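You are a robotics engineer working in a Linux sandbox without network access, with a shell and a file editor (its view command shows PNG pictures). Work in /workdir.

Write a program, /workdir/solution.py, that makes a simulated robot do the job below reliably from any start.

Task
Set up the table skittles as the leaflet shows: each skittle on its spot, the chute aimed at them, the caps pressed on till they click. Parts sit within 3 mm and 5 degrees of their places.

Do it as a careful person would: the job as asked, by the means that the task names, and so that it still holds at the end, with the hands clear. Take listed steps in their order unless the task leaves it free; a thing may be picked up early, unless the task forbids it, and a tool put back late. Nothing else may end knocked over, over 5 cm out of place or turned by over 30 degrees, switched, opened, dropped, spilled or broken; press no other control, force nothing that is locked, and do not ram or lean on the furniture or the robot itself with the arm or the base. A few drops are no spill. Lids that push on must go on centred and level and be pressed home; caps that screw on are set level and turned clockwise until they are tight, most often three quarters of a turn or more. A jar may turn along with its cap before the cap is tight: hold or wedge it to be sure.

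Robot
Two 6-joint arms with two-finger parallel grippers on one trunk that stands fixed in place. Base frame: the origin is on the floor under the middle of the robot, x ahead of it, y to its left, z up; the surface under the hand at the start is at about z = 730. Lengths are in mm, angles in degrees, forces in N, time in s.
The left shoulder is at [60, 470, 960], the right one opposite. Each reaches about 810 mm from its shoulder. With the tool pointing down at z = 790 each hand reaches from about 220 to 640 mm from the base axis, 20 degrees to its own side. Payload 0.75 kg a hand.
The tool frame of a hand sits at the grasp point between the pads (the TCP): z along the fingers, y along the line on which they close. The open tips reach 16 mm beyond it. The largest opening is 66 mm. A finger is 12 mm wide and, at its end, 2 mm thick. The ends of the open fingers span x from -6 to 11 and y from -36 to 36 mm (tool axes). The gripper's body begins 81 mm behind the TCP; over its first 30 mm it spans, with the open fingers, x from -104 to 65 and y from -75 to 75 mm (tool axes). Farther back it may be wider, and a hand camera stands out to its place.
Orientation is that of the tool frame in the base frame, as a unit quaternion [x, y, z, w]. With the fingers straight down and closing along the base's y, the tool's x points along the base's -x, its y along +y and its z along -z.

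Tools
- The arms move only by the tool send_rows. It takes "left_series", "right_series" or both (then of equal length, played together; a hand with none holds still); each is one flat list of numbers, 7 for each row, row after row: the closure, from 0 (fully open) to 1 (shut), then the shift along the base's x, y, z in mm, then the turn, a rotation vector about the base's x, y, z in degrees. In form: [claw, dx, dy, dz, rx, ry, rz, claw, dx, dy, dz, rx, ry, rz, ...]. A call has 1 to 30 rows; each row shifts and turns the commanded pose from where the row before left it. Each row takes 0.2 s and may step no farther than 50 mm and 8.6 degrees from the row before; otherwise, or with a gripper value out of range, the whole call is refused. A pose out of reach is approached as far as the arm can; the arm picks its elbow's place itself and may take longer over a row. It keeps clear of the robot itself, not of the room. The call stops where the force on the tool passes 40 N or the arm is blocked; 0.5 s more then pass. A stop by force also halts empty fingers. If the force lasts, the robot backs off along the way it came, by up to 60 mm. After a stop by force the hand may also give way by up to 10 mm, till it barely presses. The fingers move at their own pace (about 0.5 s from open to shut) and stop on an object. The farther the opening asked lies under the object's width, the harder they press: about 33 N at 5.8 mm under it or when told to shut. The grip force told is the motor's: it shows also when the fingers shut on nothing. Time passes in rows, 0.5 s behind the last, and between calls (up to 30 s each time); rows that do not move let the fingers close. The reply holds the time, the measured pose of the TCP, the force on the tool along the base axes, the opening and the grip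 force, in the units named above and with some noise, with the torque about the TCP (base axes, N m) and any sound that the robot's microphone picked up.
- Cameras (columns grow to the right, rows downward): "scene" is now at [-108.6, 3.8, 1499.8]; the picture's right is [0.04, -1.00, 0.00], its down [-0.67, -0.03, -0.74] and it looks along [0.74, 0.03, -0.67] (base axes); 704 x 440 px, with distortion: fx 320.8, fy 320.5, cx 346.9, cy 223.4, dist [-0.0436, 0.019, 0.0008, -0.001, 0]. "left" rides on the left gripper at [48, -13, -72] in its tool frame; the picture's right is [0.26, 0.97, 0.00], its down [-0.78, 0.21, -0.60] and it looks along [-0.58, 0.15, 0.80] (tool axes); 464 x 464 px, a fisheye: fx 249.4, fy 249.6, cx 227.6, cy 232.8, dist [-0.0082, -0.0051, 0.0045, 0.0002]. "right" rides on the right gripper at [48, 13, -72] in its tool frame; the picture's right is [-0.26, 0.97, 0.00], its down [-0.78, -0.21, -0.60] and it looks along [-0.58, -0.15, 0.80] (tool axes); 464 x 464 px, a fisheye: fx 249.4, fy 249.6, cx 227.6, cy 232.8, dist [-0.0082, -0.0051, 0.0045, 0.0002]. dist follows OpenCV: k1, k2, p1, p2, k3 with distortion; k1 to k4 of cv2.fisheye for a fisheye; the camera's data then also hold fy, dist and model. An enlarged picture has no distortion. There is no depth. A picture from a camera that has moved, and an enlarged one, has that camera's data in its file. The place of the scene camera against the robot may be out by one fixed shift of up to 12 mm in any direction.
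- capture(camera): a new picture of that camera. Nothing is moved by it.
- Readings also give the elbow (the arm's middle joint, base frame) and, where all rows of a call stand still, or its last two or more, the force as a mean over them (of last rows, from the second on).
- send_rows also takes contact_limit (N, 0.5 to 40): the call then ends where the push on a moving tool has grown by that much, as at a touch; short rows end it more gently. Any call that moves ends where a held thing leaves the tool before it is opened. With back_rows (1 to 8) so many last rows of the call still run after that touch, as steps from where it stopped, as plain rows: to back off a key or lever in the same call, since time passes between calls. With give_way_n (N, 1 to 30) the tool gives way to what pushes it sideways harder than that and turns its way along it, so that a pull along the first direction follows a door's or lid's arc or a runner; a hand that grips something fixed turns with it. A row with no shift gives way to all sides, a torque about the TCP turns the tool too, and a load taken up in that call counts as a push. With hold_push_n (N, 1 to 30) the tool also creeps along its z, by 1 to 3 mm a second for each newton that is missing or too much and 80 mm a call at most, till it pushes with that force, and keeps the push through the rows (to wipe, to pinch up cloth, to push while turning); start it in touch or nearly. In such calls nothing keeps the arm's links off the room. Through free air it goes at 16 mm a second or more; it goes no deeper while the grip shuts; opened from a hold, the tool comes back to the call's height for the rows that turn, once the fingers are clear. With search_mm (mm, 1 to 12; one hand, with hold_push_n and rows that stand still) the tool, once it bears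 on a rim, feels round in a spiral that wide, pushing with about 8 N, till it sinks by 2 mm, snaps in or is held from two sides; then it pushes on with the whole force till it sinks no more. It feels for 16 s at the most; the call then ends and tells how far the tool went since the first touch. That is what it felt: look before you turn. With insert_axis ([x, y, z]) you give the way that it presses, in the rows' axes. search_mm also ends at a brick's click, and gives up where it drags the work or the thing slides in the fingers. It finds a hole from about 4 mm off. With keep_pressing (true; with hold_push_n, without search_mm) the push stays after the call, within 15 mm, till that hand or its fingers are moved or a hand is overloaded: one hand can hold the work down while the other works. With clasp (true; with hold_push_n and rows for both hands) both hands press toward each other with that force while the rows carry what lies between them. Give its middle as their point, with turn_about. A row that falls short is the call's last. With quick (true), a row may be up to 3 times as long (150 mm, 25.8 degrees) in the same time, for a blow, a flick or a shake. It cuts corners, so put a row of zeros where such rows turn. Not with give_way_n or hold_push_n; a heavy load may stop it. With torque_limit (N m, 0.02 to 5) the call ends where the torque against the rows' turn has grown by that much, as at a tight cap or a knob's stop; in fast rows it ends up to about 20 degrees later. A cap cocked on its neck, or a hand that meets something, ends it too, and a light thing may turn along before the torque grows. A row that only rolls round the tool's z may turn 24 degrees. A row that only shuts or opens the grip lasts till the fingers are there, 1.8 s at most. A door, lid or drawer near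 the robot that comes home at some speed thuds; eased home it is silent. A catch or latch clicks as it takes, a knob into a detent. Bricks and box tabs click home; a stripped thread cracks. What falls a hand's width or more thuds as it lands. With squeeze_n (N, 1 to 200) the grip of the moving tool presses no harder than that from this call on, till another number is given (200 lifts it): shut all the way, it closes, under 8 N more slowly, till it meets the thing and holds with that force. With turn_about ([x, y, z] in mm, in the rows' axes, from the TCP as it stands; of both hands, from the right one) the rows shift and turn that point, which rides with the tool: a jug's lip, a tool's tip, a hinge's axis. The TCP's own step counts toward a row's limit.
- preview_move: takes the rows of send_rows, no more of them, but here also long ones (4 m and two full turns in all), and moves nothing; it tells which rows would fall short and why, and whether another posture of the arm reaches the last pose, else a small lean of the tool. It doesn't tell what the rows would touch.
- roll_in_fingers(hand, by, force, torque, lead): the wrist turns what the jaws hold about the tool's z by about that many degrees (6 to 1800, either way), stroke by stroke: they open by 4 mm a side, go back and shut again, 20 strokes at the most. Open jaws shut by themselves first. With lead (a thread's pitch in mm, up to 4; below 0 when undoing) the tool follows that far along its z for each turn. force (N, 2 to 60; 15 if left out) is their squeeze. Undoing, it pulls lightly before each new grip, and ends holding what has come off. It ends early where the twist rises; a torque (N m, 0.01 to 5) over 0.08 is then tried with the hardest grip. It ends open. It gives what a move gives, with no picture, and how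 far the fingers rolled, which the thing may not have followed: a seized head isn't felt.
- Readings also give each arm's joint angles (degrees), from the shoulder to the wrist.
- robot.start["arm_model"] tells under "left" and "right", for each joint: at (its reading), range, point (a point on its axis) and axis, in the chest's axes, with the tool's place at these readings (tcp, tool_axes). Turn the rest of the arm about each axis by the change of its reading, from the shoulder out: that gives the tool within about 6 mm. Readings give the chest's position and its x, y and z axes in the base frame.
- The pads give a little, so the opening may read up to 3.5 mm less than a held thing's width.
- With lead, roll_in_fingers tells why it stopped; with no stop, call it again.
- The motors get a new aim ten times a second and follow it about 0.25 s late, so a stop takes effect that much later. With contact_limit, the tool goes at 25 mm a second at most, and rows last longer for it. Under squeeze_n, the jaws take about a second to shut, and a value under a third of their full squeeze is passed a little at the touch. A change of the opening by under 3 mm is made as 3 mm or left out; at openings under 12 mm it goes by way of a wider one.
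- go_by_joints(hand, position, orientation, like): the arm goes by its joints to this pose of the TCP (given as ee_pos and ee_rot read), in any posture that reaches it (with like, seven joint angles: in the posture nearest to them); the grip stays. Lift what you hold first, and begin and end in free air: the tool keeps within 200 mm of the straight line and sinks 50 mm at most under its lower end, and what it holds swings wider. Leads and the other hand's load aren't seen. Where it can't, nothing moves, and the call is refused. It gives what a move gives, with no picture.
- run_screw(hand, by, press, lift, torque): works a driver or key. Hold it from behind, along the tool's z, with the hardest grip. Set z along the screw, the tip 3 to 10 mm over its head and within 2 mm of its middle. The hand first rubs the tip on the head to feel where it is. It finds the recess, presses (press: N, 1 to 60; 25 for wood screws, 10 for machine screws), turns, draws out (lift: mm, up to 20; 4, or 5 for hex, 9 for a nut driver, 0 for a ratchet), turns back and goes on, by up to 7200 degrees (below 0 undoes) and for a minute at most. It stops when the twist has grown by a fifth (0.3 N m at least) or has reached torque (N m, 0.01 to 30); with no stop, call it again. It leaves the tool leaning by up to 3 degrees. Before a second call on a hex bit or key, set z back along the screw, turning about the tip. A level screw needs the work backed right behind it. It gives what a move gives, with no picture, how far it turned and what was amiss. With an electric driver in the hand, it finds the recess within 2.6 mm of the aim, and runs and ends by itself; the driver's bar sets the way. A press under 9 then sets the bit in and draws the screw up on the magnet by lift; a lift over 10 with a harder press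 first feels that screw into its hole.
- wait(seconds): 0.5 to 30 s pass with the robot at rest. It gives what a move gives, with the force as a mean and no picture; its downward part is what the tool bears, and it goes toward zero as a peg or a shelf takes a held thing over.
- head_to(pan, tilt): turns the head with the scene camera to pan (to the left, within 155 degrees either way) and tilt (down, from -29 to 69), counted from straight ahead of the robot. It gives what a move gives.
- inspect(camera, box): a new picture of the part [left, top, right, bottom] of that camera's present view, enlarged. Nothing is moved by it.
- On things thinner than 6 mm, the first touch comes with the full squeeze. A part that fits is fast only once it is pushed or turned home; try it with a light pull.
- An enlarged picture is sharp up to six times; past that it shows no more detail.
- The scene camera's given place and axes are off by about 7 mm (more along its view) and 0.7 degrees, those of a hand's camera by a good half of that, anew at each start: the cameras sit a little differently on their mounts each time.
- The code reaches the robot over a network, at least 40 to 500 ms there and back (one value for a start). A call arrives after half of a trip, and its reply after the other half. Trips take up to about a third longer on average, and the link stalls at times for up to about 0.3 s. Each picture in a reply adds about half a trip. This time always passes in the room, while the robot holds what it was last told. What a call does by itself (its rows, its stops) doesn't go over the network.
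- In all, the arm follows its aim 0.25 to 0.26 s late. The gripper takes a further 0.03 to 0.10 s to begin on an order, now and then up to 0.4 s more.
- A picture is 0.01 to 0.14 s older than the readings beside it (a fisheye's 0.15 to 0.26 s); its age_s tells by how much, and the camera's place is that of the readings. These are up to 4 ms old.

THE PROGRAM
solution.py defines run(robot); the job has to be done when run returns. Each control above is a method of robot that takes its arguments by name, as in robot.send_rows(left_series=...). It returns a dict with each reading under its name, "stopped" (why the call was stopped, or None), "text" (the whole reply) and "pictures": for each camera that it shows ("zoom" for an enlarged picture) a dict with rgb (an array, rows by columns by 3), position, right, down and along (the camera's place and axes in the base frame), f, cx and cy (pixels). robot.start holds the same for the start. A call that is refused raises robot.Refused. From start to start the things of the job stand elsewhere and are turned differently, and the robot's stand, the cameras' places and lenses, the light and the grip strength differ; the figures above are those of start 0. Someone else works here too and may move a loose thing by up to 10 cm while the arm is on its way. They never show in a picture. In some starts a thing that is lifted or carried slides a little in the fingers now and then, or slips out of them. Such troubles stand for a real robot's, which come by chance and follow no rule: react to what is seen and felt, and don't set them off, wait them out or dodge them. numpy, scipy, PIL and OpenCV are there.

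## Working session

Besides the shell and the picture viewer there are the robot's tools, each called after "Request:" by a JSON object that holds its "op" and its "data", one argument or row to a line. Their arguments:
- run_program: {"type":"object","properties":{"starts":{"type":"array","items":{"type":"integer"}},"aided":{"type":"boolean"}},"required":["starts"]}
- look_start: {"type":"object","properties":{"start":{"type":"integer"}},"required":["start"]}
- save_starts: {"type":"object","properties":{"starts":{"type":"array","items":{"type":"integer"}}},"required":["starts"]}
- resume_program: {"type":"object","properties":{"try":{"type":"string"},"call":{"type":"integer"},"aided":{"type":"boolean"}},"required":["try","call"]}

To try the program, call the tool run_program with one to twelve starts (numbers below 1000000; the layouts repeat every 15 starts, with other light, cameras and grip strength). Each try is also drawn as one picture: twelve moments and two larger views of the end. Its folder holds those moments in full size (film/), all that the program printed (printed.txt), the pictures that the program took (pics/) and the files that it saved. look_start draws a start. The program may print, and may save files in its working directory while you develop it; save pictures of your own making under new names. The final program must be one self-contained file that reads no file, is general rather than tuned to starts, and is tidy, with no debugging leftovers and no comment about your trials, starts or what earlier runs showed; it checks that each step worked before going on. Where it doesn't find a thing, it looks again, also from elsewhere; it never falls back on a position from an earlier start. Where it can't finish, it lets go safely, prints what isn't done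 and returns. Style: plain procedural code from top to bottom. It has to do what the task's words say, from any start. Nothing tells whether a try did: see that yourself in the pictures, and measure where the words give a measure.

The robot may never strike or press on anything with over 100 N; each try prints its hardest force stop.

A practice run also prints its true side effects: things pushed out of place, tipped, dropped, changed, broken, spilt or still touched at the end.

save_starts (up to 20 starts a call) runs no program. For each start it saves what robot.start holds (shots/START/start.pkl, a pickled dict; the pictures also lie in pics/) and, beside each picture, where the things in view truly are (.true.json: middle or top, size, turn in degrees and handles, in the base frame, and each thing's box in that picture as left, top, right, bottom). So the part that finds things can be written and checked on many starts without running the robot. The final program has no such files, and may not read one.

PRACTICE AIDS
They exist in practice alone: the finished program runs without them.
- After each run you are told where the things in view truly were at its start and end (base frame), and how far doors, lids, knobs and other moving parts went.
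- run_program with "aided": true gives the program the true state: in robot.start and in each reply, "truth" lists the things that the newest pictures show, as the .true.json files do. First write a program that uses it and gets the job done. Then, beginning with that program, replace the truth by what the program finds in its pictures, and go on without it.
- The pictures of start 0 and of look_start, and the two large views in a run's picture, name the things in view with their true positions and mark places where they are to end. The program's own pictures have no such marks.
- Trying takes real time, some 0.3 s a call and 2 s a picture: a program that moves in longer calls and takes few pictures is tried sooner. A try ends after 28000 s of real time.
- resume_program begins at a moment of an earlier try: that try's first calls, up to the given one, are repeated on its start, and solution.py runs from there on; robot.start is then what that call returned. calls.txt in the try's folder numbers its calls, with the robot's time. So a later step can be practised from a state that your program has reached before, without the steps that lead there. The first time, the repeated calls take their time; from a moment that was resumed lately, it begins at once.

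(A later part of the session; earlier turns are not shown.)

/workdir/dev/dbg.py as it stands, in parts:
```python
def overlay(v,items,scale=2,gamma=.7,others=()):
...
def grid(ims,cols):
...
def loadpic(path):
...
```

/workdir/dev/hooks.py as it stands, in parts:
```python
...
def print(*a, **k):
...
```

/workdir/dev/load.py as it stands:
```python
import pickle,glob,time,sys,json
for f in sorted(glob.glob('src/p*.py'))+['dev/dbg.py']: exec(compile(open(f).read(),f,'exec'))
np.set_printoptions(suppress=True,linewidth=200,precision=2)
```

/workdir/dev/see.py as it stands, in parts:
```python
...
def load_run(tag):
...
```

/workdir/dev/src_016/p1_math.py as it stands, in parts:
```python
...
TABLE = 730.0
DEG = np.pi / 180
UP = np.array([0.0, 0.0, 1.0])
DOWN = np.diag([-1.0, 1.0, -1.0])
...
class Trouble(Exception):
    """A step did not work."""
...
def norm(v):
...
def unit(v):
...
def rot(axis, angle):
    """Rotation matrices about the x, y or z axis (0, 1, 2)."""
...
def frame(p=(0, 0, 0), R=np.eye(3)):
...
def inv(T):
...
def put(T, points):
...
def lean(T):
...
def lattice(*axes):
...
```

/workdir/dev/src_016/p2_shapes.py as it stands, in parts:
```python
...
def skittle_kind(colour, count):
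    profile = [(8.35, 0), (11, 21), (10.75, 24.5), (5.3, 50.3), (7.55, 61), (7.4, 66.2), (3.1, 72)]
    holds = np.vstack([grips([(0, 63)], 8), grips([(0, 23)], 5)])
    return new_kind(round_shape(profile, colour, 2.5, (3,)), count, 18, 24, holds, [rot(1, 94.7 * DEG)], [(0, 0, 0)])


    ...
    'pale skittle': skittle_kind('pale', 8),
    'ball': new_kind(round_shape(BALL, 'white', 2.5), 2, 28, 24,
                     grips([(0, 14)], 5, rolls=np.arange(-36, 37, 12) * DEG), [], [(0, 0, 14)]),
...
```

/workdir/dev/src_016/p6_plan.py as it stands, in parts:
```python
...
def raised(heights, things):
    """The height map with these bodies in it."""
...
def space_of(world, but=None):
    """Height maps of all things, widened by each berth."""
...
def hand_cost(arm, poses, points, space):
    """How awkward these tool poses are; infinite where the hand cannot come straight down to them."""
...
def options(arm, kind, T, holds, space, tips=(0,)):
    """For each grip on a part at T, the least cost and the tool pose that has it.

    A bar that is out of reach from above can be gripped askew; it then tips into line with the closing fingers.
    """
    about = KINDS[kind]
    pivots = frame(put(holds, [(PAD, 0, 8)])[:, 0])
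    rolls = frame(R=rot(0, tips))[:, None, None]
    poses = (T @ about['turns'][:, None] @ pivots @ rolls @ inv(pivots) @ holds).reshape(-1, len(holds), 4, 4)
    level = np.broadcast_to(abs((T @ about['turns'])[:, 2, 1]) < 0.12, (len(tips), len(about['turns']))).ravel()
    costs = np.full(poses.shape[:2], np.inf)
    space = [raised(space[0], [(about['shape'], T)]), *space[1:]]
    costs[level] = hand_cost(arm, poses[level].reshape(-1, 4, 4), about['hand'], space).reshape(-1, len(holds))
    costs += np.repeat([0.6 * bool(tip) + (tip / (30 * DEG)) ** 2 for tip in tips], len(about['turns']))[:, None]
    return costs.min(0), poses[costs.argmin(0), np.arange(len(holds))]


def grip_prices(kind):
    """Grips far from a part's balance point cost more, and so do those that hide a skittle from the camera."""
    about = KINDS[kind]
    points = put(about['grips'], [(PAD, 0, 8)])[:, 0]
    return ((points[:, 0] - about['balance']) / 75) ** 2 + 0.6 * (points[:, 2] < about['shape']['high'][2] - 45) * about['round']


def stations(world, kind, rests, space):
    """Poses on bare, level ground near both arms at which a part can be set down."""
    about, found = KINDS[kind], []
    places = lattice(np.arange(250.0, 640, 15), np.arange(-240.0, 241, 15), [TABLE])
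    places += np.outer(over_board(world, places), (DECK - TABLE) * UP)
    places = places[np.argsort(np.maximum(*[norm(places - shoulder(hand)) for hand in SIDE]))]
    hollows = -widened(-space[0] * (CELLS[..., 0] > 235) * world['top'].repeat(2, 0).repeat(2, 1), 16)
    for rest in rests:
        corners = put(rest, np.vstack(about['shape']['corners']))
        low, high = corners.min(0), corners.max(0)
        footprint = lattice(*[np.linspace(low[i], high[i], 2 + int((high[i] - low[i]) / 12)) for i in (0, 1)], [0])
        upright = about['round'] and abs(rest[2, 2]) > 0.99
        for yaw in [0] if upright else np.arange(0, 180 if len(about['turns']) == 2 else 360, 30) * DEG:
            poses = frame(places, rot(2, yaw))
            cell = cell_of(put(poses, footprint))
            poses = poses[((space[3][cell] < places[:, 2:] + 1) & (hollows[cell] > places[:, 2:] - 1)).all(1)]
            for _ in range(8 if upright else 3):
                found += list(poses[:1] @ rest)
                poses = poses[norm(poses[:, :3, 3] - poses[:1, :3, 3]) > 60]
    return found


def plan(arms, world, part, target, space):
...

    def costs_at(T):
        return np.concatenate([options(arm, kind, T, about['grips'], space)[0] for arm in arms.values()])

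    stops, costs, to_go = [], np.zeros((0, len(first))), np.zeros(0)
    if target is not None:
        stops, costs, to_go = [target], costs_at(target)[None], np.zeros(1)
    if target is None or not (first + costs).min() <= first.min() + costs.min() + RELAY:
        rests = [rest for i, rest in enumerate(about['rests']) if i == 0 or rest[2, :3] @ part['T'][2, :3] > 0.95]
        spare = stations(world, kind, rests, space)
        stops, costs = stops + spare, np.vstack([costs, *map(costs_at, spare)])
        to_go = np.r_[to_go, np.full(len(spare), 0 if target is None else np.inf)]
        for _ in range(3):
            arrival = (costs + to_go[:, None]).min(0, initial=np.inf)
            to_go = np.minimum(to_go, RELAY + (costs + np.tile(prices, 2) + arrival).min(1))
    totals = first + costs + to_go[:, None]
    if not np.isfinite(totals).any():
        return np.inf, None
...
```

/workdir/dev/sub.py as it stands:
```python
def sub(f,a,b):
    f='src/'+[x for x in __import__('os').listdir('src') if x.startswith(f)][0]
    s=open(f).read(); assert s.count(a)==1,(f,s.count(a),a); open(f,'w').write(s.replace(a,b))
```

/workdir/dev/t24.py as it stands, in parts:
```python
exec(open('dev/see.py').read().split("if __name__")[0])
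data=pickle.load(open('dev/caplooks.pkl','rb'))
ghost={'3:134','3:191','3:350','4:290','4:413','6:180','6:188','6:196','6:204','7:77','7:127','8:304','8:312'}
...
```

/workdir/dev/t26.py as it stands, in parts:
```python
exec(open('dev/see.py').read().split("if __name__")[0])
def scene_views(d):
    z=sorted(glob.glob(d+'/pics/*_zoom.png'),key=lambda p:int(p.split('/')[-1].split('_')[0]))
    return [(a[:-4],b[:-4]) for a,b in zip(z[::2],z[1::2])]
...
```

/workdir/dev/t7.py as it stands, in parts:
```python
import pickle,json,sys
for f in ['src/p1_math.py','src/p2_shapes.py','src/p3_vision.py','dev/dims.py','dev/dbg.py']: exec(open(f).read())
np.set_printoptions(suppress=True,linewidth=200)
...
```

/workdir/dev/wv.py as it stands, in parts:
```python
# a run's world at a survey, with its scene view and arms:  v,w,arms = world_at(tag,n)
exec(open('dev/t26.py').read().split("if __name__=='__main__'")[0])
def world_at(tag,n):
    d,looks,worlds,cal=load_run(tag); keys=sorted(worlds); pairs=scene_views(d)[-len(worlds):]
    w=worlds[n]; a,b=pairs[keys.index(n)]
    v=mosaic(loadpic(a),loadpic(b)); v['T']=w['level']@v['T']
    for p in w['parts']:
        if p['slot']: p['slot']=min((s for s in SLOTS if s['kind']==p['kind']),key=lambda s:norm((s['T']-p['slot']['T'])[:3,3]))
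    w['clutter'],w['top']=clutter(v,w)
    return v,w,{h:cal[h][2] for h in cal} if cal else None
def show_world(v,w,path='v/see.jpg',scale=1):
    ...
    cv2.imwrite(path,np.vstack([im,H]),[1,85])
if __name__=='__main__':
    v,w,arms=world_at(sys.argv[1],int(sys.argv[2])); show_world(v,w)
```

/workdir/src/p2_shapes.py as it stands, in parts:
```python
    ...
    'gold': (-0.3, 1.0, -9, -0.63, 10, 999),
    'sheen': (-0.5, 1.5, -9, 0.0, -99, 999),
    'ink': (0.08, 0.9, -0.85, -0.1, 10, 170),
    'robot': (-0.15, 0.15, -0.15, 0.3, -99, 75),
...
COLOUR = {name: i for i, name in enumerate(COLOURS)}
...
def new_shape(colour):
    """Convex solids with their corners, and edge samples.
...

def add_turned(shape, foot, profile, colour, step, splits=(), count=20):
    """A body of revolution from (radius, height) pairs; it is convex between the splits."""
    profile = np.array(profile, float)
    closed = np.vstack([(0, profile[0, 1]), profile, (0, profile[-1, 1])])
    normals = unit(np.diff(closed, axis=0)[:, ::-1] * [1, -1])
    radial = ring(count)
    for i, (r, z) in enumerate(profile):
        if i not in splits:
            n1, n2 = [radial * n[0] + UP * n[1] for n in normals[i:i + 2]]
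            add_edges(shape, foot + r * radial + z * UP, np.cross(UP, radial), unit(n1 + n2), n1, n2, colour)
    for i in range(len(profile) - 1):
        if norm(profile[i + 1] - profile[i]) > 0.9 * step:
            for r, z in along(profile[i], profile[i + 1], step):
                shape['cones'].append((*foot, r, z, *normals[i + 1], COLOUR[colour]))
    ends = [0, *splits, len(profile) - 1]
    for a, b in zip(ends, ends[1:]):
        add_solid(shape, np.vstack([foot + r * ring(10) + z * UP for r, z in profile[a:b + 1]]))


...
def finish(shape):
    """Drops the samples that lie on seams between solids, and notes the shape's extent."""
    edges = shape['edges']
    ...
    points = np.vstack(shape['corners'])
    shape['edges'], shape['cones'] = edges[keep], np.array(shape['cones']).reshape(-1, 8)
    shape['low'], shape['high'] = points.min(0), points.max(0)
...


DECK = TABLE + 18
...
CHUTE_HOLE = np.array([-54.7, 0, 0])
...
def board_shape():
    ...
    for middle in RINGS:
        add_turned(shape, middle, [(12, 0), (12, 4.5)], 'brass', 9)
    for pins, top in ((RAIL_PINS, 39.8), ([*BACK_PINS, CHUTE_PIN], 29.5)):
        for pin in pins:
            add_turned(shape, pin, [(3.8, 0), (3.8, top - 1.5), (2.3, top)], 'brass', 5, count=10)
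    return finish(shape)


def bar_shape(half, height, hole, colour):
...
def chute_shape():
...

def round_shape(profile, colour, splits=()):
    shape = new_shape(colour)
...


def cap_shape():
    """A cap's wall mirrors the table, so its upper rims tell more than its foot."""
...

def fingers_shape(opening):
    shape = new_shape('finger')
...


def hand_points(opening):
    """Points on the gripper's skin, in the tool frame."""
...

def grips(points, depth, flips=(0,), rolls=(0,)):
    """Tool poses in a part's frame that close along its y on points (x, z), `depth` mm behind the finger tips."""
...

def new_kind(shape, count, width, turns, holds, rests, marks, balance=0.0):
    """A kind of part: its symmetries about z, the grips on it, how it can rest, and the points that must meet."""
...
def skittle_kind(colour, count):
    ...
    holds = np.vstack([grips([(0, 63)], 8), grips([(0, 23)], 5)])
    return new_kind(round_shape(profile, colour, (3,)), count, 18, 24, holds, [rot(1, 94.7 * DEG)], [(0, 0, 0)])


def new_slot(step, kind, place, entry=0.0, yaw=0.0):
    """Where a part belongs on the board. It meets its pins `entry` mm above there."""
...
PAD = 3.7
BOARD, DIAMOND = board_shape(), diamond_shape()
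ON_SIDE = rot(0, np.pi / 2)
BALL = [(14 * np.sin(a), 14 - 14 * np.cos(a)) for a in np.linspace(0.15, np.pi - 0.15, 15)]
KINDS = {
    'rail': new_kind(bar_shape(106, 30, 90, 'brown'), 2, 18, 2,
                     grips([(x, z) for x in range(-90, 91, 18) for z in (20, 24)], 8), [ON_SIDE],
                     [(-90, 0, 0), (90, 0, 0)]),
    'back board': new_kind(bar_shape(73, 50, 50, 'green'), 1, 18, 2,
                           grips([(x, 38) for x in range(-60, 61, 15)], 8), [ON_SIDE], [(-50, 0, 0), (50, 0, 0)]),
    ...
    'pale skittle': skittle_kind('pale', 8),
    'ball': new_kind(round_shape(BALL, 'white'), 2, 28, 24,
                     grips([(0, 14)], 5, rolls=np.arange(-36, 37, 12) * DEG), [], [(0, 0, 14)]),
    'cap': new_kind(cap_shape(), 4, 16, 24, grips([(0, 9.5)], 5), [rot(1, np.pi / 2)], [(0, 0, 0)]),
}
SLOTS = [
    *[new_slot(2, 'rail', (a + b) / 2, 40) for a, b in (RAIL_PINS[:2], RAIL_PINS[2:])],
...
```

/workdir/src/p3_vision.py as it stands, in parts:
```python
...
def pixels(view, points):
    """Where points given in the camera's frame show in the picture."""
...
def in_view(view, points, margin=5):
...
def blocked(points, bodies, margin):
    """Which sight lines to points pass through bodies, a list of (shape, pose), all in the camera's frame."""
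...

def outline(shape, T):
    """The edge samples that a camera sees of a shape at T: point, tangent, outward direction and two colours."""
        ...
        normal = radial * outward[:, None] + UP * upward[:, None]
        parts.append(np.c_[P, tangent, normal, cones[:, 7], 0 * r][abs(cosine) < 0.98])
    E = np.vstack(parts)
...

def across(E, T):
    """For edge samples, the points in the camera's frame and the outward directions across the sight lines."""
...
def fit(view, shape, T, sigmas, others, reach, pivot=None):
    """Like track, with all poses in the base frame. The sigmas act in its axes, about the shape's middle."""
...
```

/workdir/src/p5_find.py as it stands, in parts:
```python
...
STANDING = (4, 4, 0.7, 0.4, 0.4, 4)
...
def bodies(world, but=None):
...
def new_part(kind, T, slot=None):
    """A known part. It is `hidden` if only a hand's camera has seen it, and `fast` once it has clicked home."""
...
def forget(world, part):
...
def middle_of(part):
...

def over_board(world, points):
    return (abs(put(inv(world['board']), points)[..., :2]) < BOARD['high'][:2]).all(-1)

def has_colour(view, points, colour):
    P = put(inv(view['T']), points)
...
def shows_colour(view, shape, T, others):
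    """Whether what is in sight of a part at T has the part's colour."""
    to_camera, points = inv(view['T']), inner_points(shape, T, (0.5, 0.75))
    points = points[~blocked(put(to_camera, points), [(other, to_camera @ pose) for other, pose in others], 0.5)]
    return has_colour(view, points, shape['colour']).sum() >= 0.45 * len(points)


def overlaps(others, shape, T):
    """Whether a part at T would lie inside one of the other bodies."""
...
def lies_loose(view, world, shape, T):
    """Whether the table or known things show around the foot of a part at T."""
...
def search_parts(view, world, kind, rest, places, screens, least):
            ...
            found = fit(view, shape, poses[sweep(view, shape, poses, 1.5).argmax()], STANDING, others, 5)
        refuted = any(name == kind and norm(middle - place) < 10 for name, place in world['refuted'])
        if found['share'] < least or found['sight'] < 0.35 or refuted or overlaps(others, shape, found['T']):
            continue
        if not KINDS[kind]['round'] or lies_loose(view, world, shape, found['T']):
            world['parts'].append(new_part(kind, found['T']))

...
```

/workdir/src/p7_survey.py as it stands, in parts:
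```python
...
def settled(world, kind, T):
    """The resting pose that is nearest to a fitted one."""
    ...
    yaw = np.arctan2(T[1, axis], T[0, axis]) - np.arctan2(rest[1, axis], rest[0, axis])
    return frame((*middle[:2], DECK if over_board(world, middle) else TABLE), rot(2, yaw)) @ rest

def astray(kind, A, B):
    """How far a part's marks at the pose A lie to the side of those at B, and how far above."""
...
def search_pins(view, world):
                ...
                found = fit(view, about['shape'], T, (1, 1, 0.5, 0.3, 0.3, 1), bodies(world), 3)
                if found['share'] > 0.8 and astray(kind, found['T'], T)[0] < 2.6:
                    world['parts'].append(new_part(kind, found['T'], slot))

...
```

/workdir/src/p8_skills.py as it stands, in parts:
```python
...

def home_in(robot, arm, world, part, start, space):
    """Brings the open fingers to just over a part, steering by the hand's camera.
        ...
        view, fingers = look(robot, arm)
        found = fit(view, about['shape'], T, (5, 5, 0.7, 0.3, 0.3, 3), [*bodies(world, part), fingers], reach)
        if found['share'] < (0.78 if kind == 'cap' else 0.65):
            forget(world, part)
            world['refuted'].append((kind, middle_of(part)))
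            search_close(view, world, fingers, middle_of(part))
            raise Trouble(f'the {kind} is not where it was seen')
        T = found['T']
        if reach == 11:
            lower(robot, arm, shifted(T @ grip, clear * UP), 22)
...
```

View /workdir/v/see.jpg

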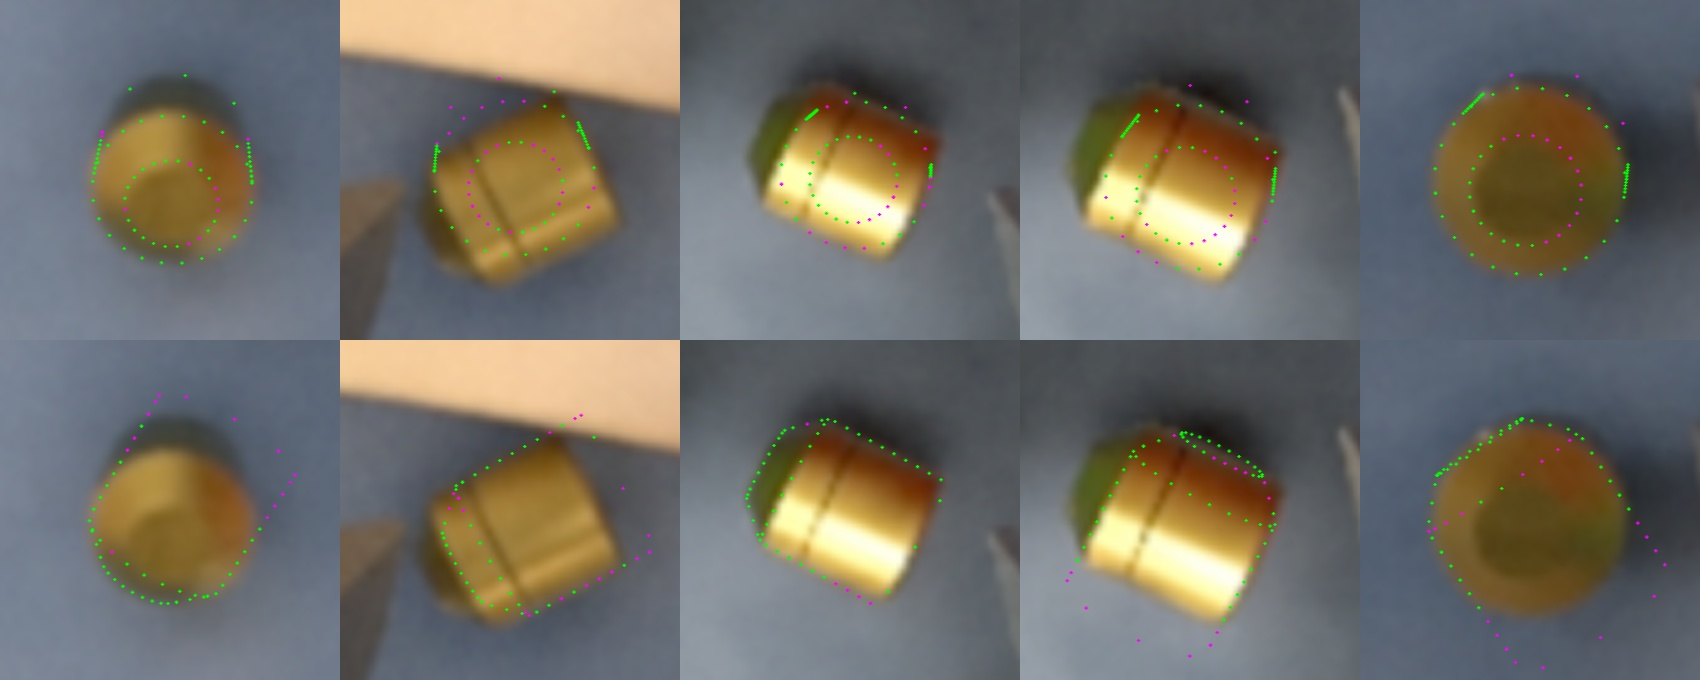

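```bash
cd /workdir && export OMP_NUM_THREADS=1 OPENBLAS_NUM_THREADS=1 && python - <<'EOF'
exec(open('dev/sub.py').read())
sub('p2',"""    'sheen': (-0.5, 1.5, -9, 0.0, -99, 999),""","""    'sheen': (-0.5, 1.5, -9, 0.0, -99, 999),
    'dull': (-9, 9, -0.7, 9, -99, 999),""")
EOF
cat > dev/t29.py <<'EOF'
exec(open('dev/wv.py').read().split("if __name__")[0])
data=pickle.load(open('dev/caplooks.pkl','rb'))
ghost={'3:134','3:191','3:350','4:290','4:413','6:180','6:188','6:196','6:204','7:77','7:127','8:304','8:312'}
def model(crease,inside='sheen'):
    shape=new_shape('gold')
    add_turned(shape,np.zeros(3),[(8, 0), (7.9, 14.9), (4.5, 18.5)],inside,1.5,(),24)
    E=shape['edges']; E[:,16]=COLOUR['dull']
    if crease: E[24:48,17]=1
    return finish(shape)
cases=[]
for tag,n,p,T,fing,it in data:
    key=tag[-1]+':'+str(n)
    if key in ghost: continue
    v=loadpic(p); v['T']=T; cases.append((key,v,[(fingers_shape(fing[1]),T@fing[2])],put(T@it[2],KINDS['cap']['shape']['middle']),key in ('2:365','3:340','3:342')))
cases=[c for i,c in enumerate(cases) if c[4] or i%2 or c[0] in ('4:406','6:306')]
for tag,n in (('019_start2',343),('020_start3',330),('020_start3',195),('020_start5',8)):
    v,w,_=world_at(tag,n)
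    for p in w['parts']:
        if p['kind']=='cap' and not p['slot']: cases.append(('S'+tag[-1]+':'+str(n),v,bodies(w,p),middle_of(p),lean(p['T'])>.5))
import inspect
src=open('src/p3_vision.py').read()
exec(src[src.index('def outline'):src.index('def across')].replace('0 * r]',"0 * r + COLOUR['dull']]"))
for name,shape in dict(A=model(0),B=model(1)).items():
    R=[]; ims=[]
    for key,v,others,m,lying in cases:
        out=[]
        for way,rest in enumerate(KINDS['cap']['rests']):
            z=DECK if m[2]>750 else TABLE
            fs=[fit(v,shape,frame((*m[:2],z),rot(2,y*DEG))@rest,STANDING,others,6) for y in (range(0,360,20) if way else [0])]
            f=max(fs,key=lambda f:f['share']); out.append(round(float(f['share']),2))
            if lying and way:
                im=overlay(v,[(shape,inv(v['T'])@f['T'])],5); x,y=(pixels(v,put(inv(v['T']),m))*5).astype(int); ims.append(im[y-150:y+150,x-150:x+150])
        R.append((lying,key,*out))
    print(name,'lying',[r[1:] for r in R if r[0]]); U=sorted((round(r[2]-r[3],2),*r[1:]) for r in R if not r[0]); print('  upright worst',U[:6],'min',sorted(r[2] for r in U)[:6],'max lying',max(r[3] for r in U))
    cv2.imwrite('v/%s.jpg'%name,grid(ims,5))
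cv2.imwrite('v/see.jpg',np.vstack([cv2.imread('v/A.jpg'),cv2.imread('v/B.jpg')]))
EOF
python dev/t29.py
```

```text
Traceback (most recent call last):
  File "/workdir/dev/t29.py", line 1, in <module>
    exec(open('dev/wv.py').read().split("if __name__")[0])
    ~~~~^^^^^^^^^^^^^^^^^^^^^^^^^^^^^^^^^^^^^^^^^^^^^^^^^^
  File "<string>", line 2
    exec(open('dev/t26.py').read().split("
                                         ^
SyntaxError: unterminated string literal (detected at line 2)
```

View /workdir/v/see.jpg

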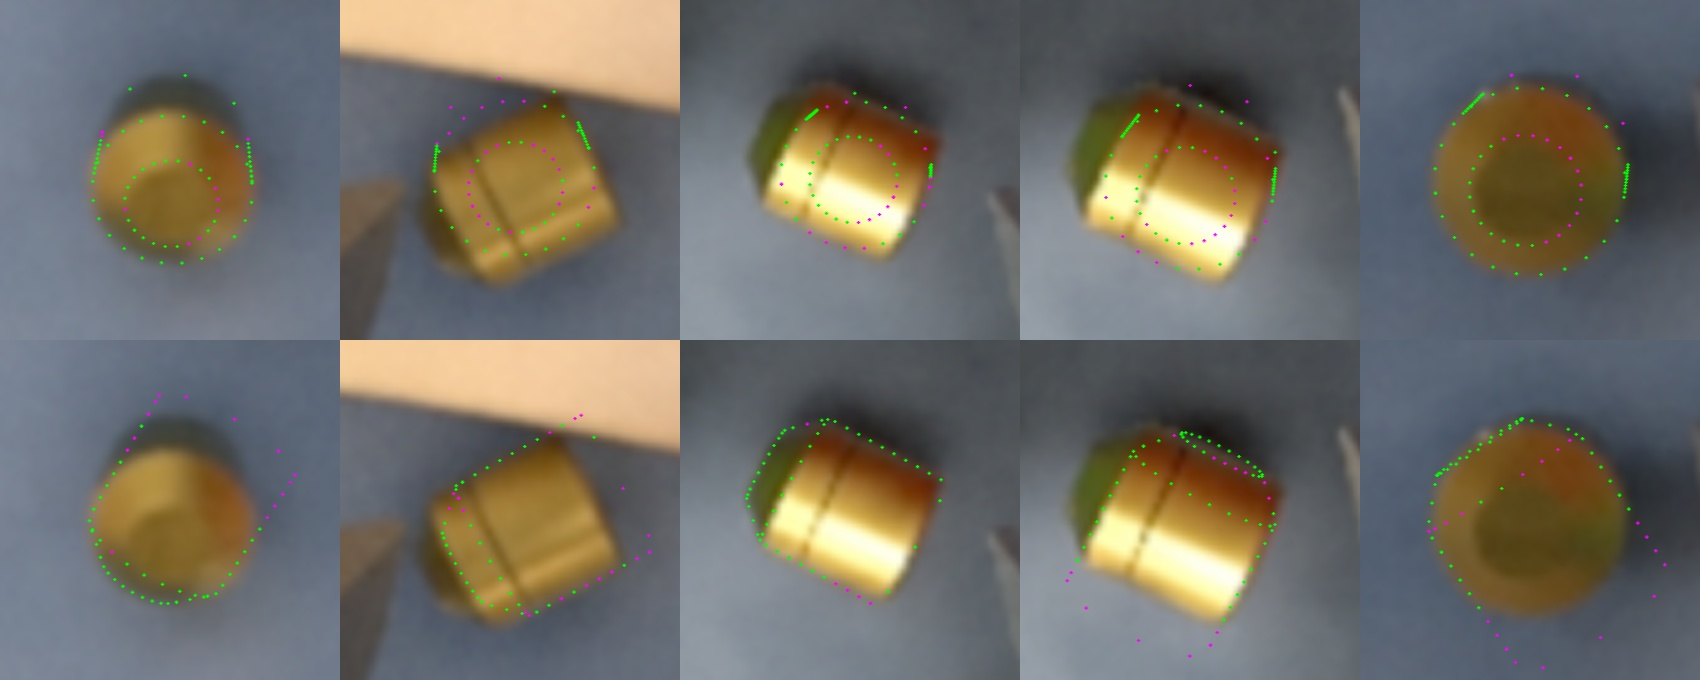

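```bash
cd /workdir && export OMP_NUM_THREADS=1 OPENBLAS_NUM_THREADS=1 && python - <<'EOF'
see=open('dev/see.py').read().split("if __name__")[0]
t26=open('dev/t26.py').read(); sv=t26[t26.index('def scene_views'):t26.index("if __name__=='__main__':\n  ims")]
wv=open('dev/wv.py').read(); wv=wv[wv.index('def world_at'):wv.index("if __name__=='__main__':\n    v,w")]
open('dev/lib.py','w').write(see+sv+wv)
s=open('dev/t29.py').read().split('\n',1)[1]; open('dev/t29.py','w').write("exec(open('dev/lib.py').read())\n"+s)
EOF
python dev/t29.py
```

```text
A lying [('2:365', 0.69, 0.76), ('3:340', 0.69, 0.88), ('3:342', 0.64, 0.82)]
  upright worst [(-0.16, 'S3:195', 0.58, 0.74), (-0.07, 'S3:330', 0.86, 0.93), (-0.07, 'S5:8', 0.77, 0.84), (-0.04, 'S2:343', 0.8, 0.84), (-0.02, 'S3:195', 0.96, 0.98), (-0.02, 'S3:195', 0.97, 0.99)] min [0.58, 0.77, 0.8, 0.85, 0.86, 0.87] max lying 1.0
B lying [('2:365', 0.68, 0.73), ('3:340', 0.72, 0.82), ('3:342', 0.62, 0.76)]
  upright worst [(-0.13, 'S3:195', 0.58, 0.71), (-0.13, 'S3:330', 0.8, 0.93), (-0.11, 'S5:8', 0.74, 0.85), (-0.09, 'S2:343', 0.76, 0.85), (-0.07, 'S3:195', 0.91, 0.98), (-0.03, 'S3:195', 0.96, 0.99)] min [0.58, 0.74, 0.76, 0.8, 0.84, 0.88] max lying 1.0
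```

View /workdir/v/see.jpg

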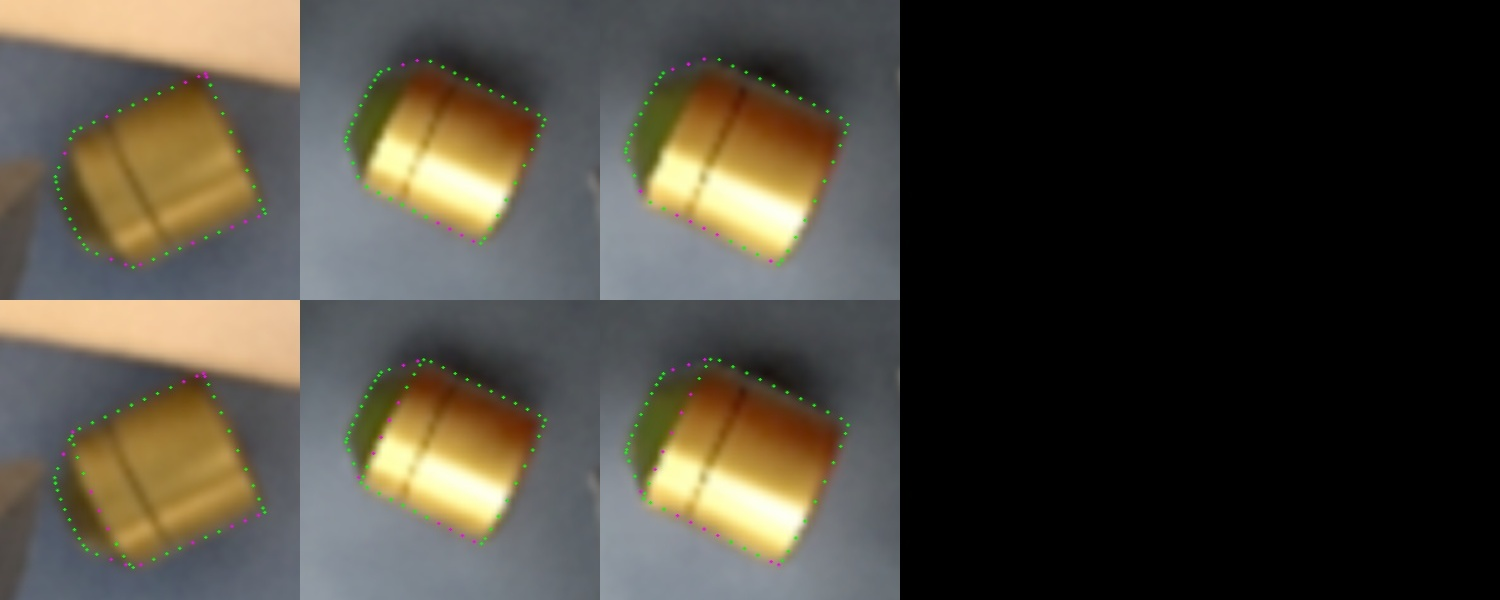

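```bash
cd /workdir && export OMP_NUM_THREADS=1 OPENBLAS_NUM_THREADS=1 && python - <<'EOF'
exec(open('dev/sub.py').read())
s=open('src/p2_shapes.py').read()
a=s.index('def round_shape'); b=s.index('def fingers_shape')
s=s[:a]+'''def round_shape(profile, colour, step, splits=(), edge=None):
    shape = new_shape(colour)
    add_turned(shape, np.zeros(3), profile, edge or (colour, 'any'), step, splits, 24)
    return finish(shape)


'''+s[b:]
open('src/p2_shapes.py','w').write(s)
sub('p2',"round_shape(profile, colour, (3,))","round_shape(profile, colour, 2.5, (3,))")
sub('p2',"round_shape(BALL, 'white')","round_shape(BALL, 'white', 2.5)")
sub('p2',"""new_kind(cap_shape(), 4, 16, 24, grips([(0, 9.5)], 5), [rot(1, np.pi / 2)], [(0, 0, 0)]),""",
"""new_kind(round_shape([(8, 0), (7.9, 14.9), (4.5, 18.5)], 'gold', 1.5, edge=('sheen', 'dull')), 4, 16, 24,
                    grips([(0, 9.5)], 5), [rot(1, np.pi / 2)], [(0, 0, 0)]),""")
sub('p2',"def add_turned(shape, foot, profile, colour, step,","def add_turned(shape, foot, profile, colours, step,")
sub('p2',"unit(n1 + n2), n1, n2, colour)\n    for i in range(len(profile) - 1)","unit(n1 + n2), n1, n2, *colours)\n    for i in range(len(profile) - 1)")
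sub('p2',"*normals[i + 1], COLOUR[colour]))","*normals[i + 1], *map(COLOUR.get, colours)))")
sub('p2',"reshape(-1, 8)","reshape(-1, 9)")
sub('p2',"[(12, 0), (12, 4.5)], 'brass', 9)","[(12, 0), (12, 4.5)], ('brass', 'any'), 9)")
sub('p2',"(2.3, top)], 'brass', 5,","(2.3, top)], ('brass', 'any'), 5,")
sub('p3',"cones[:, 7], 0 * r][abs","cones[:, 7:]][abs")
sub('p5',"""    points = points[~blocked(put(to_camera, points), [(other, to_camera @ pose) for other, pose in others], 0.5)]
    return has_colour(view, points, shape['colour']).sum() >= 0.45 * len(points)
""","""    P = put(to_camera, points)
    seen = in_view(view, P) & ~blocked(P, [(other, to_camera @ pose) for other, pose in others], 0.5)
    return has_colour(view, points[seen], shape['colour']).sum() >= 0.25 * seen.sum()
""")
sub('p5',"""        refuted = any(name == kind and norm(middle - place) < 10 for name, place in world['refuted'])
        if found['share'] < least or found['sight'] < 0.35 or refuted or overlaps(others, shape, found['T']):
            continue
        if not KINDS[kind]['round'] or lies_loose(view, world, shape, found['T']):
""","""        doubts = sum(name == kind and norm(middle - place) < 10 for name, place in world['refuted'])
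        doubts += kind == 'pale skittle' and over_board(world, middle)  # the wood's marks may look like one
        if found['share'] < least + 0.12 * doubts - 0.18 * (kind == 'cap') or found['sight'] < 0.35:
            continue
        if overlaps(others, shape, found['T']) or not shows_colour(view, shape, found['T'], others):
            continue
        if not KINDS[kind]['round'] or lies_loose(view, world, shape, found['T']):
""")
sub('p7',"""                if found['share'] > 0.8 and astray(kind, found['T'], T)[0] < 2.6:
""","""                if (found['share'] > 0.72 and astray(kind, found['T'], T)[0] < 2.6
                        and shows_colour(view, about['shape'], T, bodies(world))):
""")
sub('p8','''def home_in(robot''','''def rivals(world, part):
    """Other poses of a loose part that look much like its own from afar."""
    about, T = KINDS[part['kind']], part['T']
    if part['kind'] == 'cap' and not part['slot']:
        ground = settled(world, 'cap', T)[:3, 3] @ UP - 8 * (lean(T) > 1)
        poses = frame((*middle_of(part)[:2], ground), rot(2, np.arange(0, 360, 20) * DEG))
        return [poses[0] @ about['rests'][0], *poses @ about['rests'][1]]
    return [] if about['round'] else list(T @ frame(lattice(np.arange(-105.0, 106, 14), [0], [0])))


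def sight_part(view, world, part, T, others, reach):
    """A part's pose as a hand's camera sees it, if that is about T."""
    kind, shape = part['kind'], KINDS[part['kind']]['shape']
    found, *fits = [fit(view, shape, guess, (5, 5, 0.7, 0.3, 0.3, 3), others, reach) for guess in (T, *rivals(world, {**part, 'T': T}))]
    best = max([found, *fits], key=lambda other: other['share'] - 0.04 * (other is not found) - (other['sight'] < 0.5 * found['sight']))
    if best['share'] < 0.62 or not shows_colour(view, shape, best['T'], others):
        forget(world, part)
        world['refuted'].append((kind, middle_of(part)))
        search_close(view, world, others[-1], middle_of(part))
        raise Trouble(f'the {kind} is not where it was seen')
    if norm((best['T'] - T)[:3, 3]) > 14 or best['T'][:3, 2] @ T[:3, 2] < np.cos(15 * DEG):
        part.update(T=settled(world, kind, best['T']), hidden=True)
        raise Trouble(f'the {kind} lies otherwise than it seemed')
    return best['T']


def home_in(robot''')
sub('p8','''        found = fit(view, about['shape'], T, (5, 5, 0.7, 0.3, 0.3, 3), [*bodies(world, part), fingers], reach)
        if found['share'] < (0.78 if kind == 'cap' else 0.65):
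            forget(world, part)
            world['refuted'].append((kind, middle_of(part)))
            search_close(view, world, fingers, middle_of(part))
            raise Trouble(f'the {kind} is not where it was seen')
        T = found['T']
''','''        T = sight_part(view, world, part, T, [*bodies(world, part), fingers], reach)
''')
EOF
cat > dev/t30.py <<'EOF'
# replay all picking looks through sight_part
exec(open('dev/lib.py').read())
search_close=lambda *a:None
for tag in sys.argv[1:]:
    d,looks,worlds,cal=load_run(tag); out=[]; cnt=0; t0=time.time()
    for n,(p,T,items) in sorted(looks.items()):
        if len(items)<2 or items[1][0] not in KINDS or items[0][1]<KINDS[items[1][0]]['width']+6: continue
        kind,T0,T1=items[1]; w=dict(worlds[max(k for k in worlds if k<=n)]); w['parts']=[]
        v=loadpic(p); v['T']=T; fg=(fingers_shape(items[0][1]),T@items[0][2]); part=new_part(kind,T@T0); cnt+=1
        try:
            R=sight_part(v,w,part,T@T0,[(BOARD,w['board']),fg],11); e=norm(put(R,KINDS[kind]['shape']['middle'])-put(T@T1,KINDS[kind]['shape']['middle']))
            if e>1: out.append('%d %s diff %.1f'%(n,kind,e))
        except Trouble as t: out.append('%d %s'%(n,str(t)[4:24]))
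    print(tag,cnt,'%.0fs'%(time.time()-t0),out)
EOF
python dev/t30.py 019_start0 019_start1 019_start2 020_start3 020_start4 020_start5 020_start6 020_start7 020_start8
```

```text
019_start0 51 3s ['108 rail lies otherwise ']
019_start1 62 5s []
019_start2 35 6s []
020_start3 55 6s ['134 cap is not where it ', '191 cap is not where it ', '340 cap lies otherwise t', '342 cap lies otherwise t', '350 cap is not where it ']
020_start4 37 6s ['290 cap is not where it ', '413 cap is not where it ']
020_start5 52 6s []
020_start6 22 5s ['77 rail is not where it', '180 cap is not where it ', '188 cap is not where it ', '196 cap is not where it ', '204 cap is not where it ']
020_start7 18 5s ['77 cap is not where it ', '127 cap is not where it ']
020_start8 56 5s ['304 cap is not where it ', '312 cap is not where it ']
```

```bash
cd /workdir && export OMP_NUM_THREADS=1 OPENBLAS_NUM_THREADS=1 && python - <<'EOF'
exec(open('dev/sub.py').read())
sub('p8','''        ground = settled(world, 'cap', T)[:3, 3] @ UP - 8 * (lean(T) > 1)
        poses = frame((*middle_of(part)[:2], ground), rot(2, np.arange(0, 360, 20) * DEG))
''','''        poses = frame(ground_under(world, middle_of(part)), rot(2, np.arange(0, 360, 20) * DEG))
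''')
sub('p7',"frame((*middle[:2], DECK if over_board(world, middle) else TABLE), rot(2, yaw))","frame(ground_under(world, middle), rot(2, yaw))")
sub('p5','''def has_colour(''','''def ground_under(world, point):
    return np.array([*point[:2], DECK if over_board(world, point) else TABLE])


def has_colour(''')
EOF
cat > dev/t31.py <<'EOF'
exec(open('dev/lib.py').read())
v,w,arms=world_at('020_start3',890); show_world(v,w,scale=.8)
part=[p for p in w['parts'] if lean(p['T'])>.5 and p['kind']!='ball'][0]; print(part['kind'],part['T'])
space=space_of(w,part); about=KINDS[part['kind']]
for h,arm in arms.items():
    c,P=options(arm,part['kind'],part['T'],about['grips'],space); print(h,c)
    free=[np.full_like(s,TABLE) for s in space]; c,P=options(arm,part['kind'],part['T'],about['grips'],free); print(h,'free',c)
EOF
python dev/t31.py
```

```text
pale skittle [[ -0.08   0.09   0.99 339.37]
 [  0.01   1.    -0.09  16.5 ]
 [ -1.     0.    -0.08 742.44]
 [  0.     0.     0.     1.  ]]
left [inf inf inf inf inf inf inf inf inf inf inf inf inf inf inf inf inf inf inf inf inf inf inf inf inf inf inf inf inf inf inf inf inf inf]
left free [inf inf inf inf inf inf inf inf inf inf inf inf inf inf inf inf inf inf inf inf inf inf inf inf inf inf inf inf inf inf inf inf inf inf]
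right [inf inf inf inf inf inf inf inf inf inf inf inf inf inf inf inf inf inf inf inf inf inf inf inf inf inf inf inf inf inf inf inf inf inf]
right free [inf inf inf inf inf inf inf inf inf inf inf inf inf inf inf inf inf inf inf inf inf inf inf inf inf inf inf inf inf inf inf inf inf inf]
```

View /workdir/v/see.jpg

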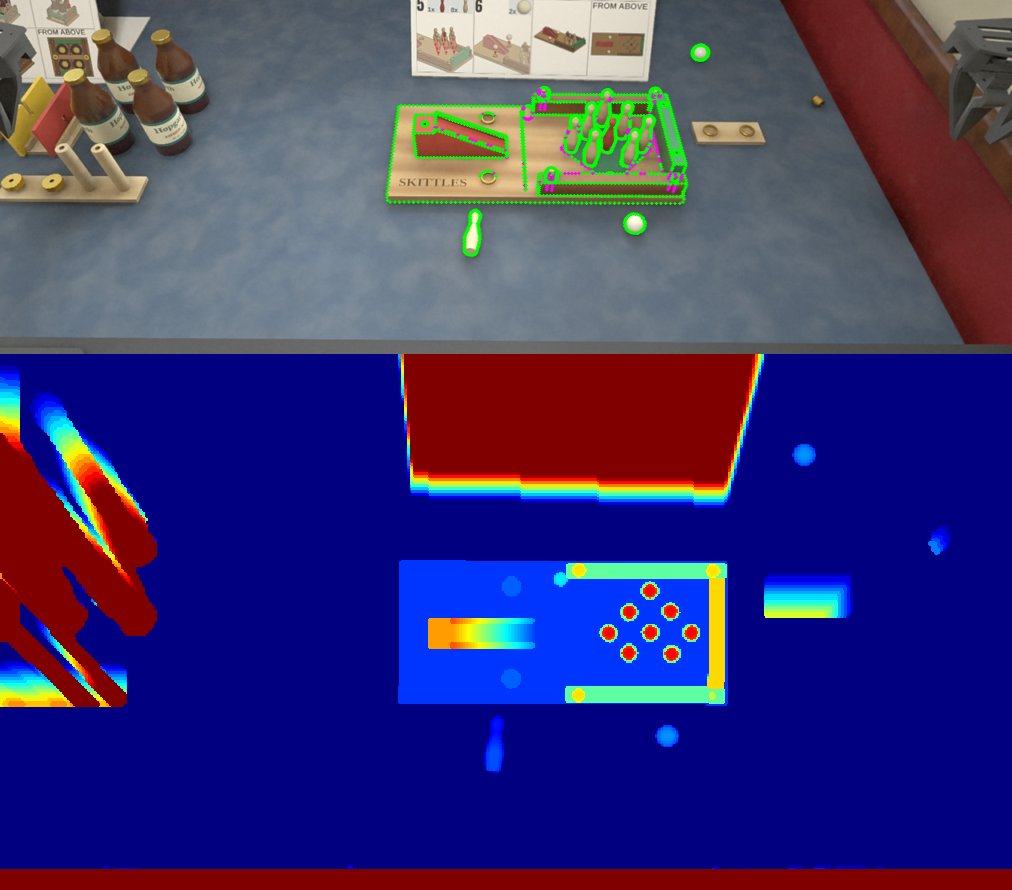

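```bash
cd /workdir && export OMP_NUM_THREADS=1 OPENBLAS_NUM_THREADS=1 && cp -r src dev/src_before_lying && python - <<'EOF'
exec(open('dev/sub.py').read())
s=open('src/p2_shapes.py').read()
a=s.index('def grips('); b=s.index('def new_slot')
s=s[:a]+'''STEEP = np.array([-50, -45, -41, -37, -32, -25, -17, -8, 0, 8, 17, 25, 32, 37, 41, 45, 50]) * DEG
FLAT = np.outer([-1, 1], [37, 41, 45, 50, 55, 65, 78, 90, 102, 114, 125, 135, 143]).ravel() * DEG


def grips(points, depth, pitches=STEEP, flips=(0,), rolls=(0,)):
    """Tool poses in a part's frame that close along its y on points (x, z), `depth` mm behind the finger tips."""
    return np.array([frame((x, 0, z), rot(2, flip) @ rot(1, pitch) @ DOWN @ rot(2, roll)) @ frame((-PAD, 0, depth - 16))
                     for x, z in points for flip in flips for pitch in pitches for roll in rolls])


def new_jaws(width, play, holds):
    opening = min(width + play, 66)
    return {'width': width, 'opening': opening, 'hand': hand_points(opening), 'grips': holds}


def jaws_for(kind, hold):
    """The fingers close either along a part's y or, if it lies on its side, along its z."""
    return KINDS[kind]['jaws'][int(abs(hold[2, 1]) > 0.9)]


def new_kind(shape, count, turns, jaws, rests, marks, balance=0.0):
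    """A kind of part: its symmetries about z, the grips on it, how it can rest, and the points that must meet."""
    poses = []
    for R in [np.eye(3), *rests]:
        middle = R @ shape['middle']
        poses.append(frame((-middle[0], -middle[1], -(np.vstack(shape['corners']) @ R[2]).min()), R))
    return {'shape': shape, 'count': count, 'jaws': jaws, 'grips': np.vstack([pair['grips'] for pair in jaws]),
            'round': turns > 2, 'turns': frame(R=rot(2, np.arange(turns) * 2 * np.pi / turns)),
            'rests': poses, 'marks': np.array(marks, float), 'balance': balance}


def bar_kind(half, height, hole, colour, count, points):
    """A bar that has fallen on its side is righted by way of standing on its end."""
    sideways = frame(height / 2 * UP, ON_SIDE.T) @ grips([(x * hole, 2) for x in (-1, -0.6, 0, 0.6, 1)], 5)
    return new_kind(bar_shape(half, height, hole, colour), count, 2,
                    [new_jaws(18, 20, grips(points, 8)), new_jaws(height, 18, sideways)],
                    [ON_SIDE, ON_END], [(-hole, 0, 0), (hole, 0, 0)])


def chute_kind():
    holds = grips([(-56, 42), (-40, 42), (-25, 40), (-8, 33), (10, 25), (28, 17), (0, 14)], 8, flips=(0, np.pi))
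    sideways = [frame(27.9 * UP, R) @ grips([(-56, 14), (-60, 14)], 4, flips=(0,)) for R in (ON_SIDE, ON_SIDE.T)]
    sideways = np.vstack(sideways + [poses @ frame((2 * PAD, 0, 0), rot(2, np.pi)) for poses in sideways])
    return new_kind(chute_shape(), 1, 1, [new_jaws(38, 20, holds), new_jaws(56, 10, sideways)],
                    [ON_SIDE, ON_SIDE.T, ON_END], [CHUTE_HOLE, (0, 0, 0)], -22.0)


def skittle_kind(colour, count):
    profile = [(8.35, 0), (11, 21), (10.75, 24.5), (5.3, 50.3), (7.55, 61), (7.4, 66.2), (3.1, 72)]
    holds = np.vstack([grips([(0, 63)], 8), grips([(0, 23)], 5, STEEP[4:-4]), grips([(0, 23)], 4, FLAT)])
    return new_kind(round_shape(profile, colour, 2.5, (3,)), count, 24, [new_jaws(18, 16, holds)],
                    [rot(1, 94.7 * DEG)], [(0, 0, 0)])


def cap_kind():
    shape = round_shape([(8, 0), (7.9, 14.9), (4.5, 18.5)], 'gold', 1.5, edge=('sheen', 'dull'))
    holds = np.vstack([grips([(0, 9.5)], 5), grips([(0, 9)], 3, FLAT)])
    return new_kind(shape, 4, 24, [new_jaws(16, 16, holds)], [rot(1, np.pi / 2)], [(0, 0, 0)])


def ball_kind():
    profile = [(14 * np.sin(a), 14 - 14 * np.cos(a)) for a in np.linspace(0.15, np.pi - 0.15, 15)]
    holds = grips([(0, 14)], 5, rolls=np.arange(-36, 37, 12) * DEG)
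    return new_kind(round_shape(profile, 'white', 2.5), 2, 24, [new_jaws(28, 16, holds)], [], [(0, 0, 14)])


'''+s[b:]
a=s.index('ON_SIDE = rot'); b=s.index('SLOTS = [')
s=s[:a]+'''ON_SIDE, ON_END = rot(0, np.pi / 2), rot(1, -np.pi / 2)
KINDS = {
    'rail': bar_kind(106, 30, 90, 'brown', 2, [(x, z) for x in range(-90, 91, 18) for z in (20, 24)]),
    'back board': bar_kind(73, 50, 50, 'green', 1, [(x, 38) for x in range(-60, 61, 15)]),
    'chute': chute_kind(),
    'red skittle': skittle_kind('red', 1),
    'pale skittle': skittle_kind('pale', 8),
    'ball': ball_kind(),
    'cap': cap_kind(),
}
'''+s[b:]
open('src/p2_shapes.py','w').write(s)

sub('p6','''    level = np.broadcast_to(abs((T @ about['turns'])[:, 2, 1]) < 0.12, (len(tips), len(about['turns']))).ravel()
    costs = np.full(poses.shape[:2], np.inf)
    space = [raised(space[0], [(about['shape'], T)]), *space[1:]]
    costs[level] = hand_cost(arm, poses[level].reshape(-1, 4, 4), about['hand'], space).reshape(-1, len(holds))
''','''    costs = np.full(poses.shape[:2], np.inf)
    space = [raised(space[0], [(about['shape'], T)]), *space[1:]]
    for i, jaws in enumerate(about['jaws']):
        slope = np.tile(abs((T @ about['turns'])[:, 2, 1 + i]), len(tips))[:, None] + np.zeros(len(holds))
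        fitting = (slope < (0.3 if about['round'] else 0.12)) & [jaws_for(kind, hold) is jaws for hold in holds]
        costs[fitting] = hand_cost(arm, poses[fitting], jaws['hand'], space) + 3 * slope[fitting]
''')
sub('p6','''    return ((points[:, 0] - about['balance']) / 75) ** 2 + 0.6 * (points[:, 2] < about['shape']['high'][2] - 45) * about['round']
''','''    low = about['round'] * (points[:, 2] < about['shape']['high'][2] - 45)
    return ((points[:, 0] - about['balance']) / 75) ** 2 + 0.6 * low + (points[:, 2] < 9) * about['round']
''') if 0 else None
sub('p6',"""        rests = [rest for i, rest in enumerate(about['rests']) if i == 0 or rest[2, :3] @ part['T'][2, :3] > 0.95]
""","""        rests = about['rests'] if fallen(part) else about['rests'][:1]
""")
sub('p6',"""            poses = frame(places, rot(2, yaw))
""","""            poses = frame(places if rest[2, 2] > 0.99 else places[places[:, 2] == TABLE], rot(2, yaw))
""")
sub('p6',"""            poses = poses[((space[3][cell] < places[:, 2:] + 1) & (hollows[cell] > places[:, 2:] - 1)).all(1)]
""","""            poses = poses[((space[3][cell] < poses[:, 2, 3:] + 1) & (hollows[cell] > poses[:, 2, 3:] - 1)).all(1)]
""")
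sub('p6',"""np.arange(0, 180 if len(about['turns']) == 2 else 360, 30) * DEG:""","""np.arange(0, 180 if len(about['turns']) == 2 and rest[2, 2] > 0.99 else 360, 30) * DEG:""")
sub('p5','''def over_board(''','''def fallen(part):
    return part['kind'] != 'ball' and lean(part['T']) > 0.3


def over_board(''')
s=open('src/p8_skills.py').read()
EOF
grep -n "'hand'\]\|'opening'\]\|'width'\]" src/p[5-9]*.py | grep -v "arm\['hand'\]\|arm\['opening'\]) *$" | cut -c1-190; grep -n "KINDS.*'hand'\|about\['hand\|about\['open\|KINDS.*'opening\|'width'" src/*.py | cut -c1-150
```

```text
src/p6_plan.py:75:        costs[fitting] = hand_cost(arm, poses[fitting], jaws['hand'], space) + 3 * slope[fitting]
src/p8_skills.py:13:    return put(T, np.vstack(about['shape']['corners']))[:, 2].max() - put(tool, about['hand'])[:, 2].min() + 3
src/p8_skills.py:44:    if arm['opening'] < 6 or found['share'] < 0.4:
src/p8_skills.py:72:    return np.isfinite(hand_cost(arm, holding(arm, to, 2)[None], KINDS[arm['load']['kind']]['hand'], space)[0])
src/p8_skills.py:108:    arm['claw'] = 1 - about['opening'] / 66
src/p8_skills.py:133:    if not about['width'] - 9 < arm['opening'] < about['width'] + 6:
src/p8_skills.py:238:    set_fingers(robot, arm, KINDS[kind]['opening'])
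src/p8_skills.py:316:    if arm['claw'] == 1 and arm['opening'] > 6:
src/p8_skills.py:317:        set_fingers(robot, arm, min(arm['opening'] + 16, 66))
src/p2_shapes.py:217:    return {'width': width, 'opening': opening, 'hand': hand_points(opening), 'grips': holds}
src/p8_skills.py:13:    return put(T, np.vstack(about['shape']['corners']))[:, 2].max() - put(tool, about['hand'])[:, 2].min() + 3
src/p8_skills.py:72:    return np.isfinite(hand_cost(arm, holding(arm, to, 2)[None], KINDS[arm['load']['kind']]['hand'], space)[0])
src/p8_skills.py:108:    arm['claw'] = 1 - about['opening'] / 66
src/p8_skills.py:133:    if not about['width'] - 9 < arm['opening'] < about['width'] + 6:
src/p8_skills.py:238:    set_fingers(robot, arm, KINDS[kind]['opening'])
```

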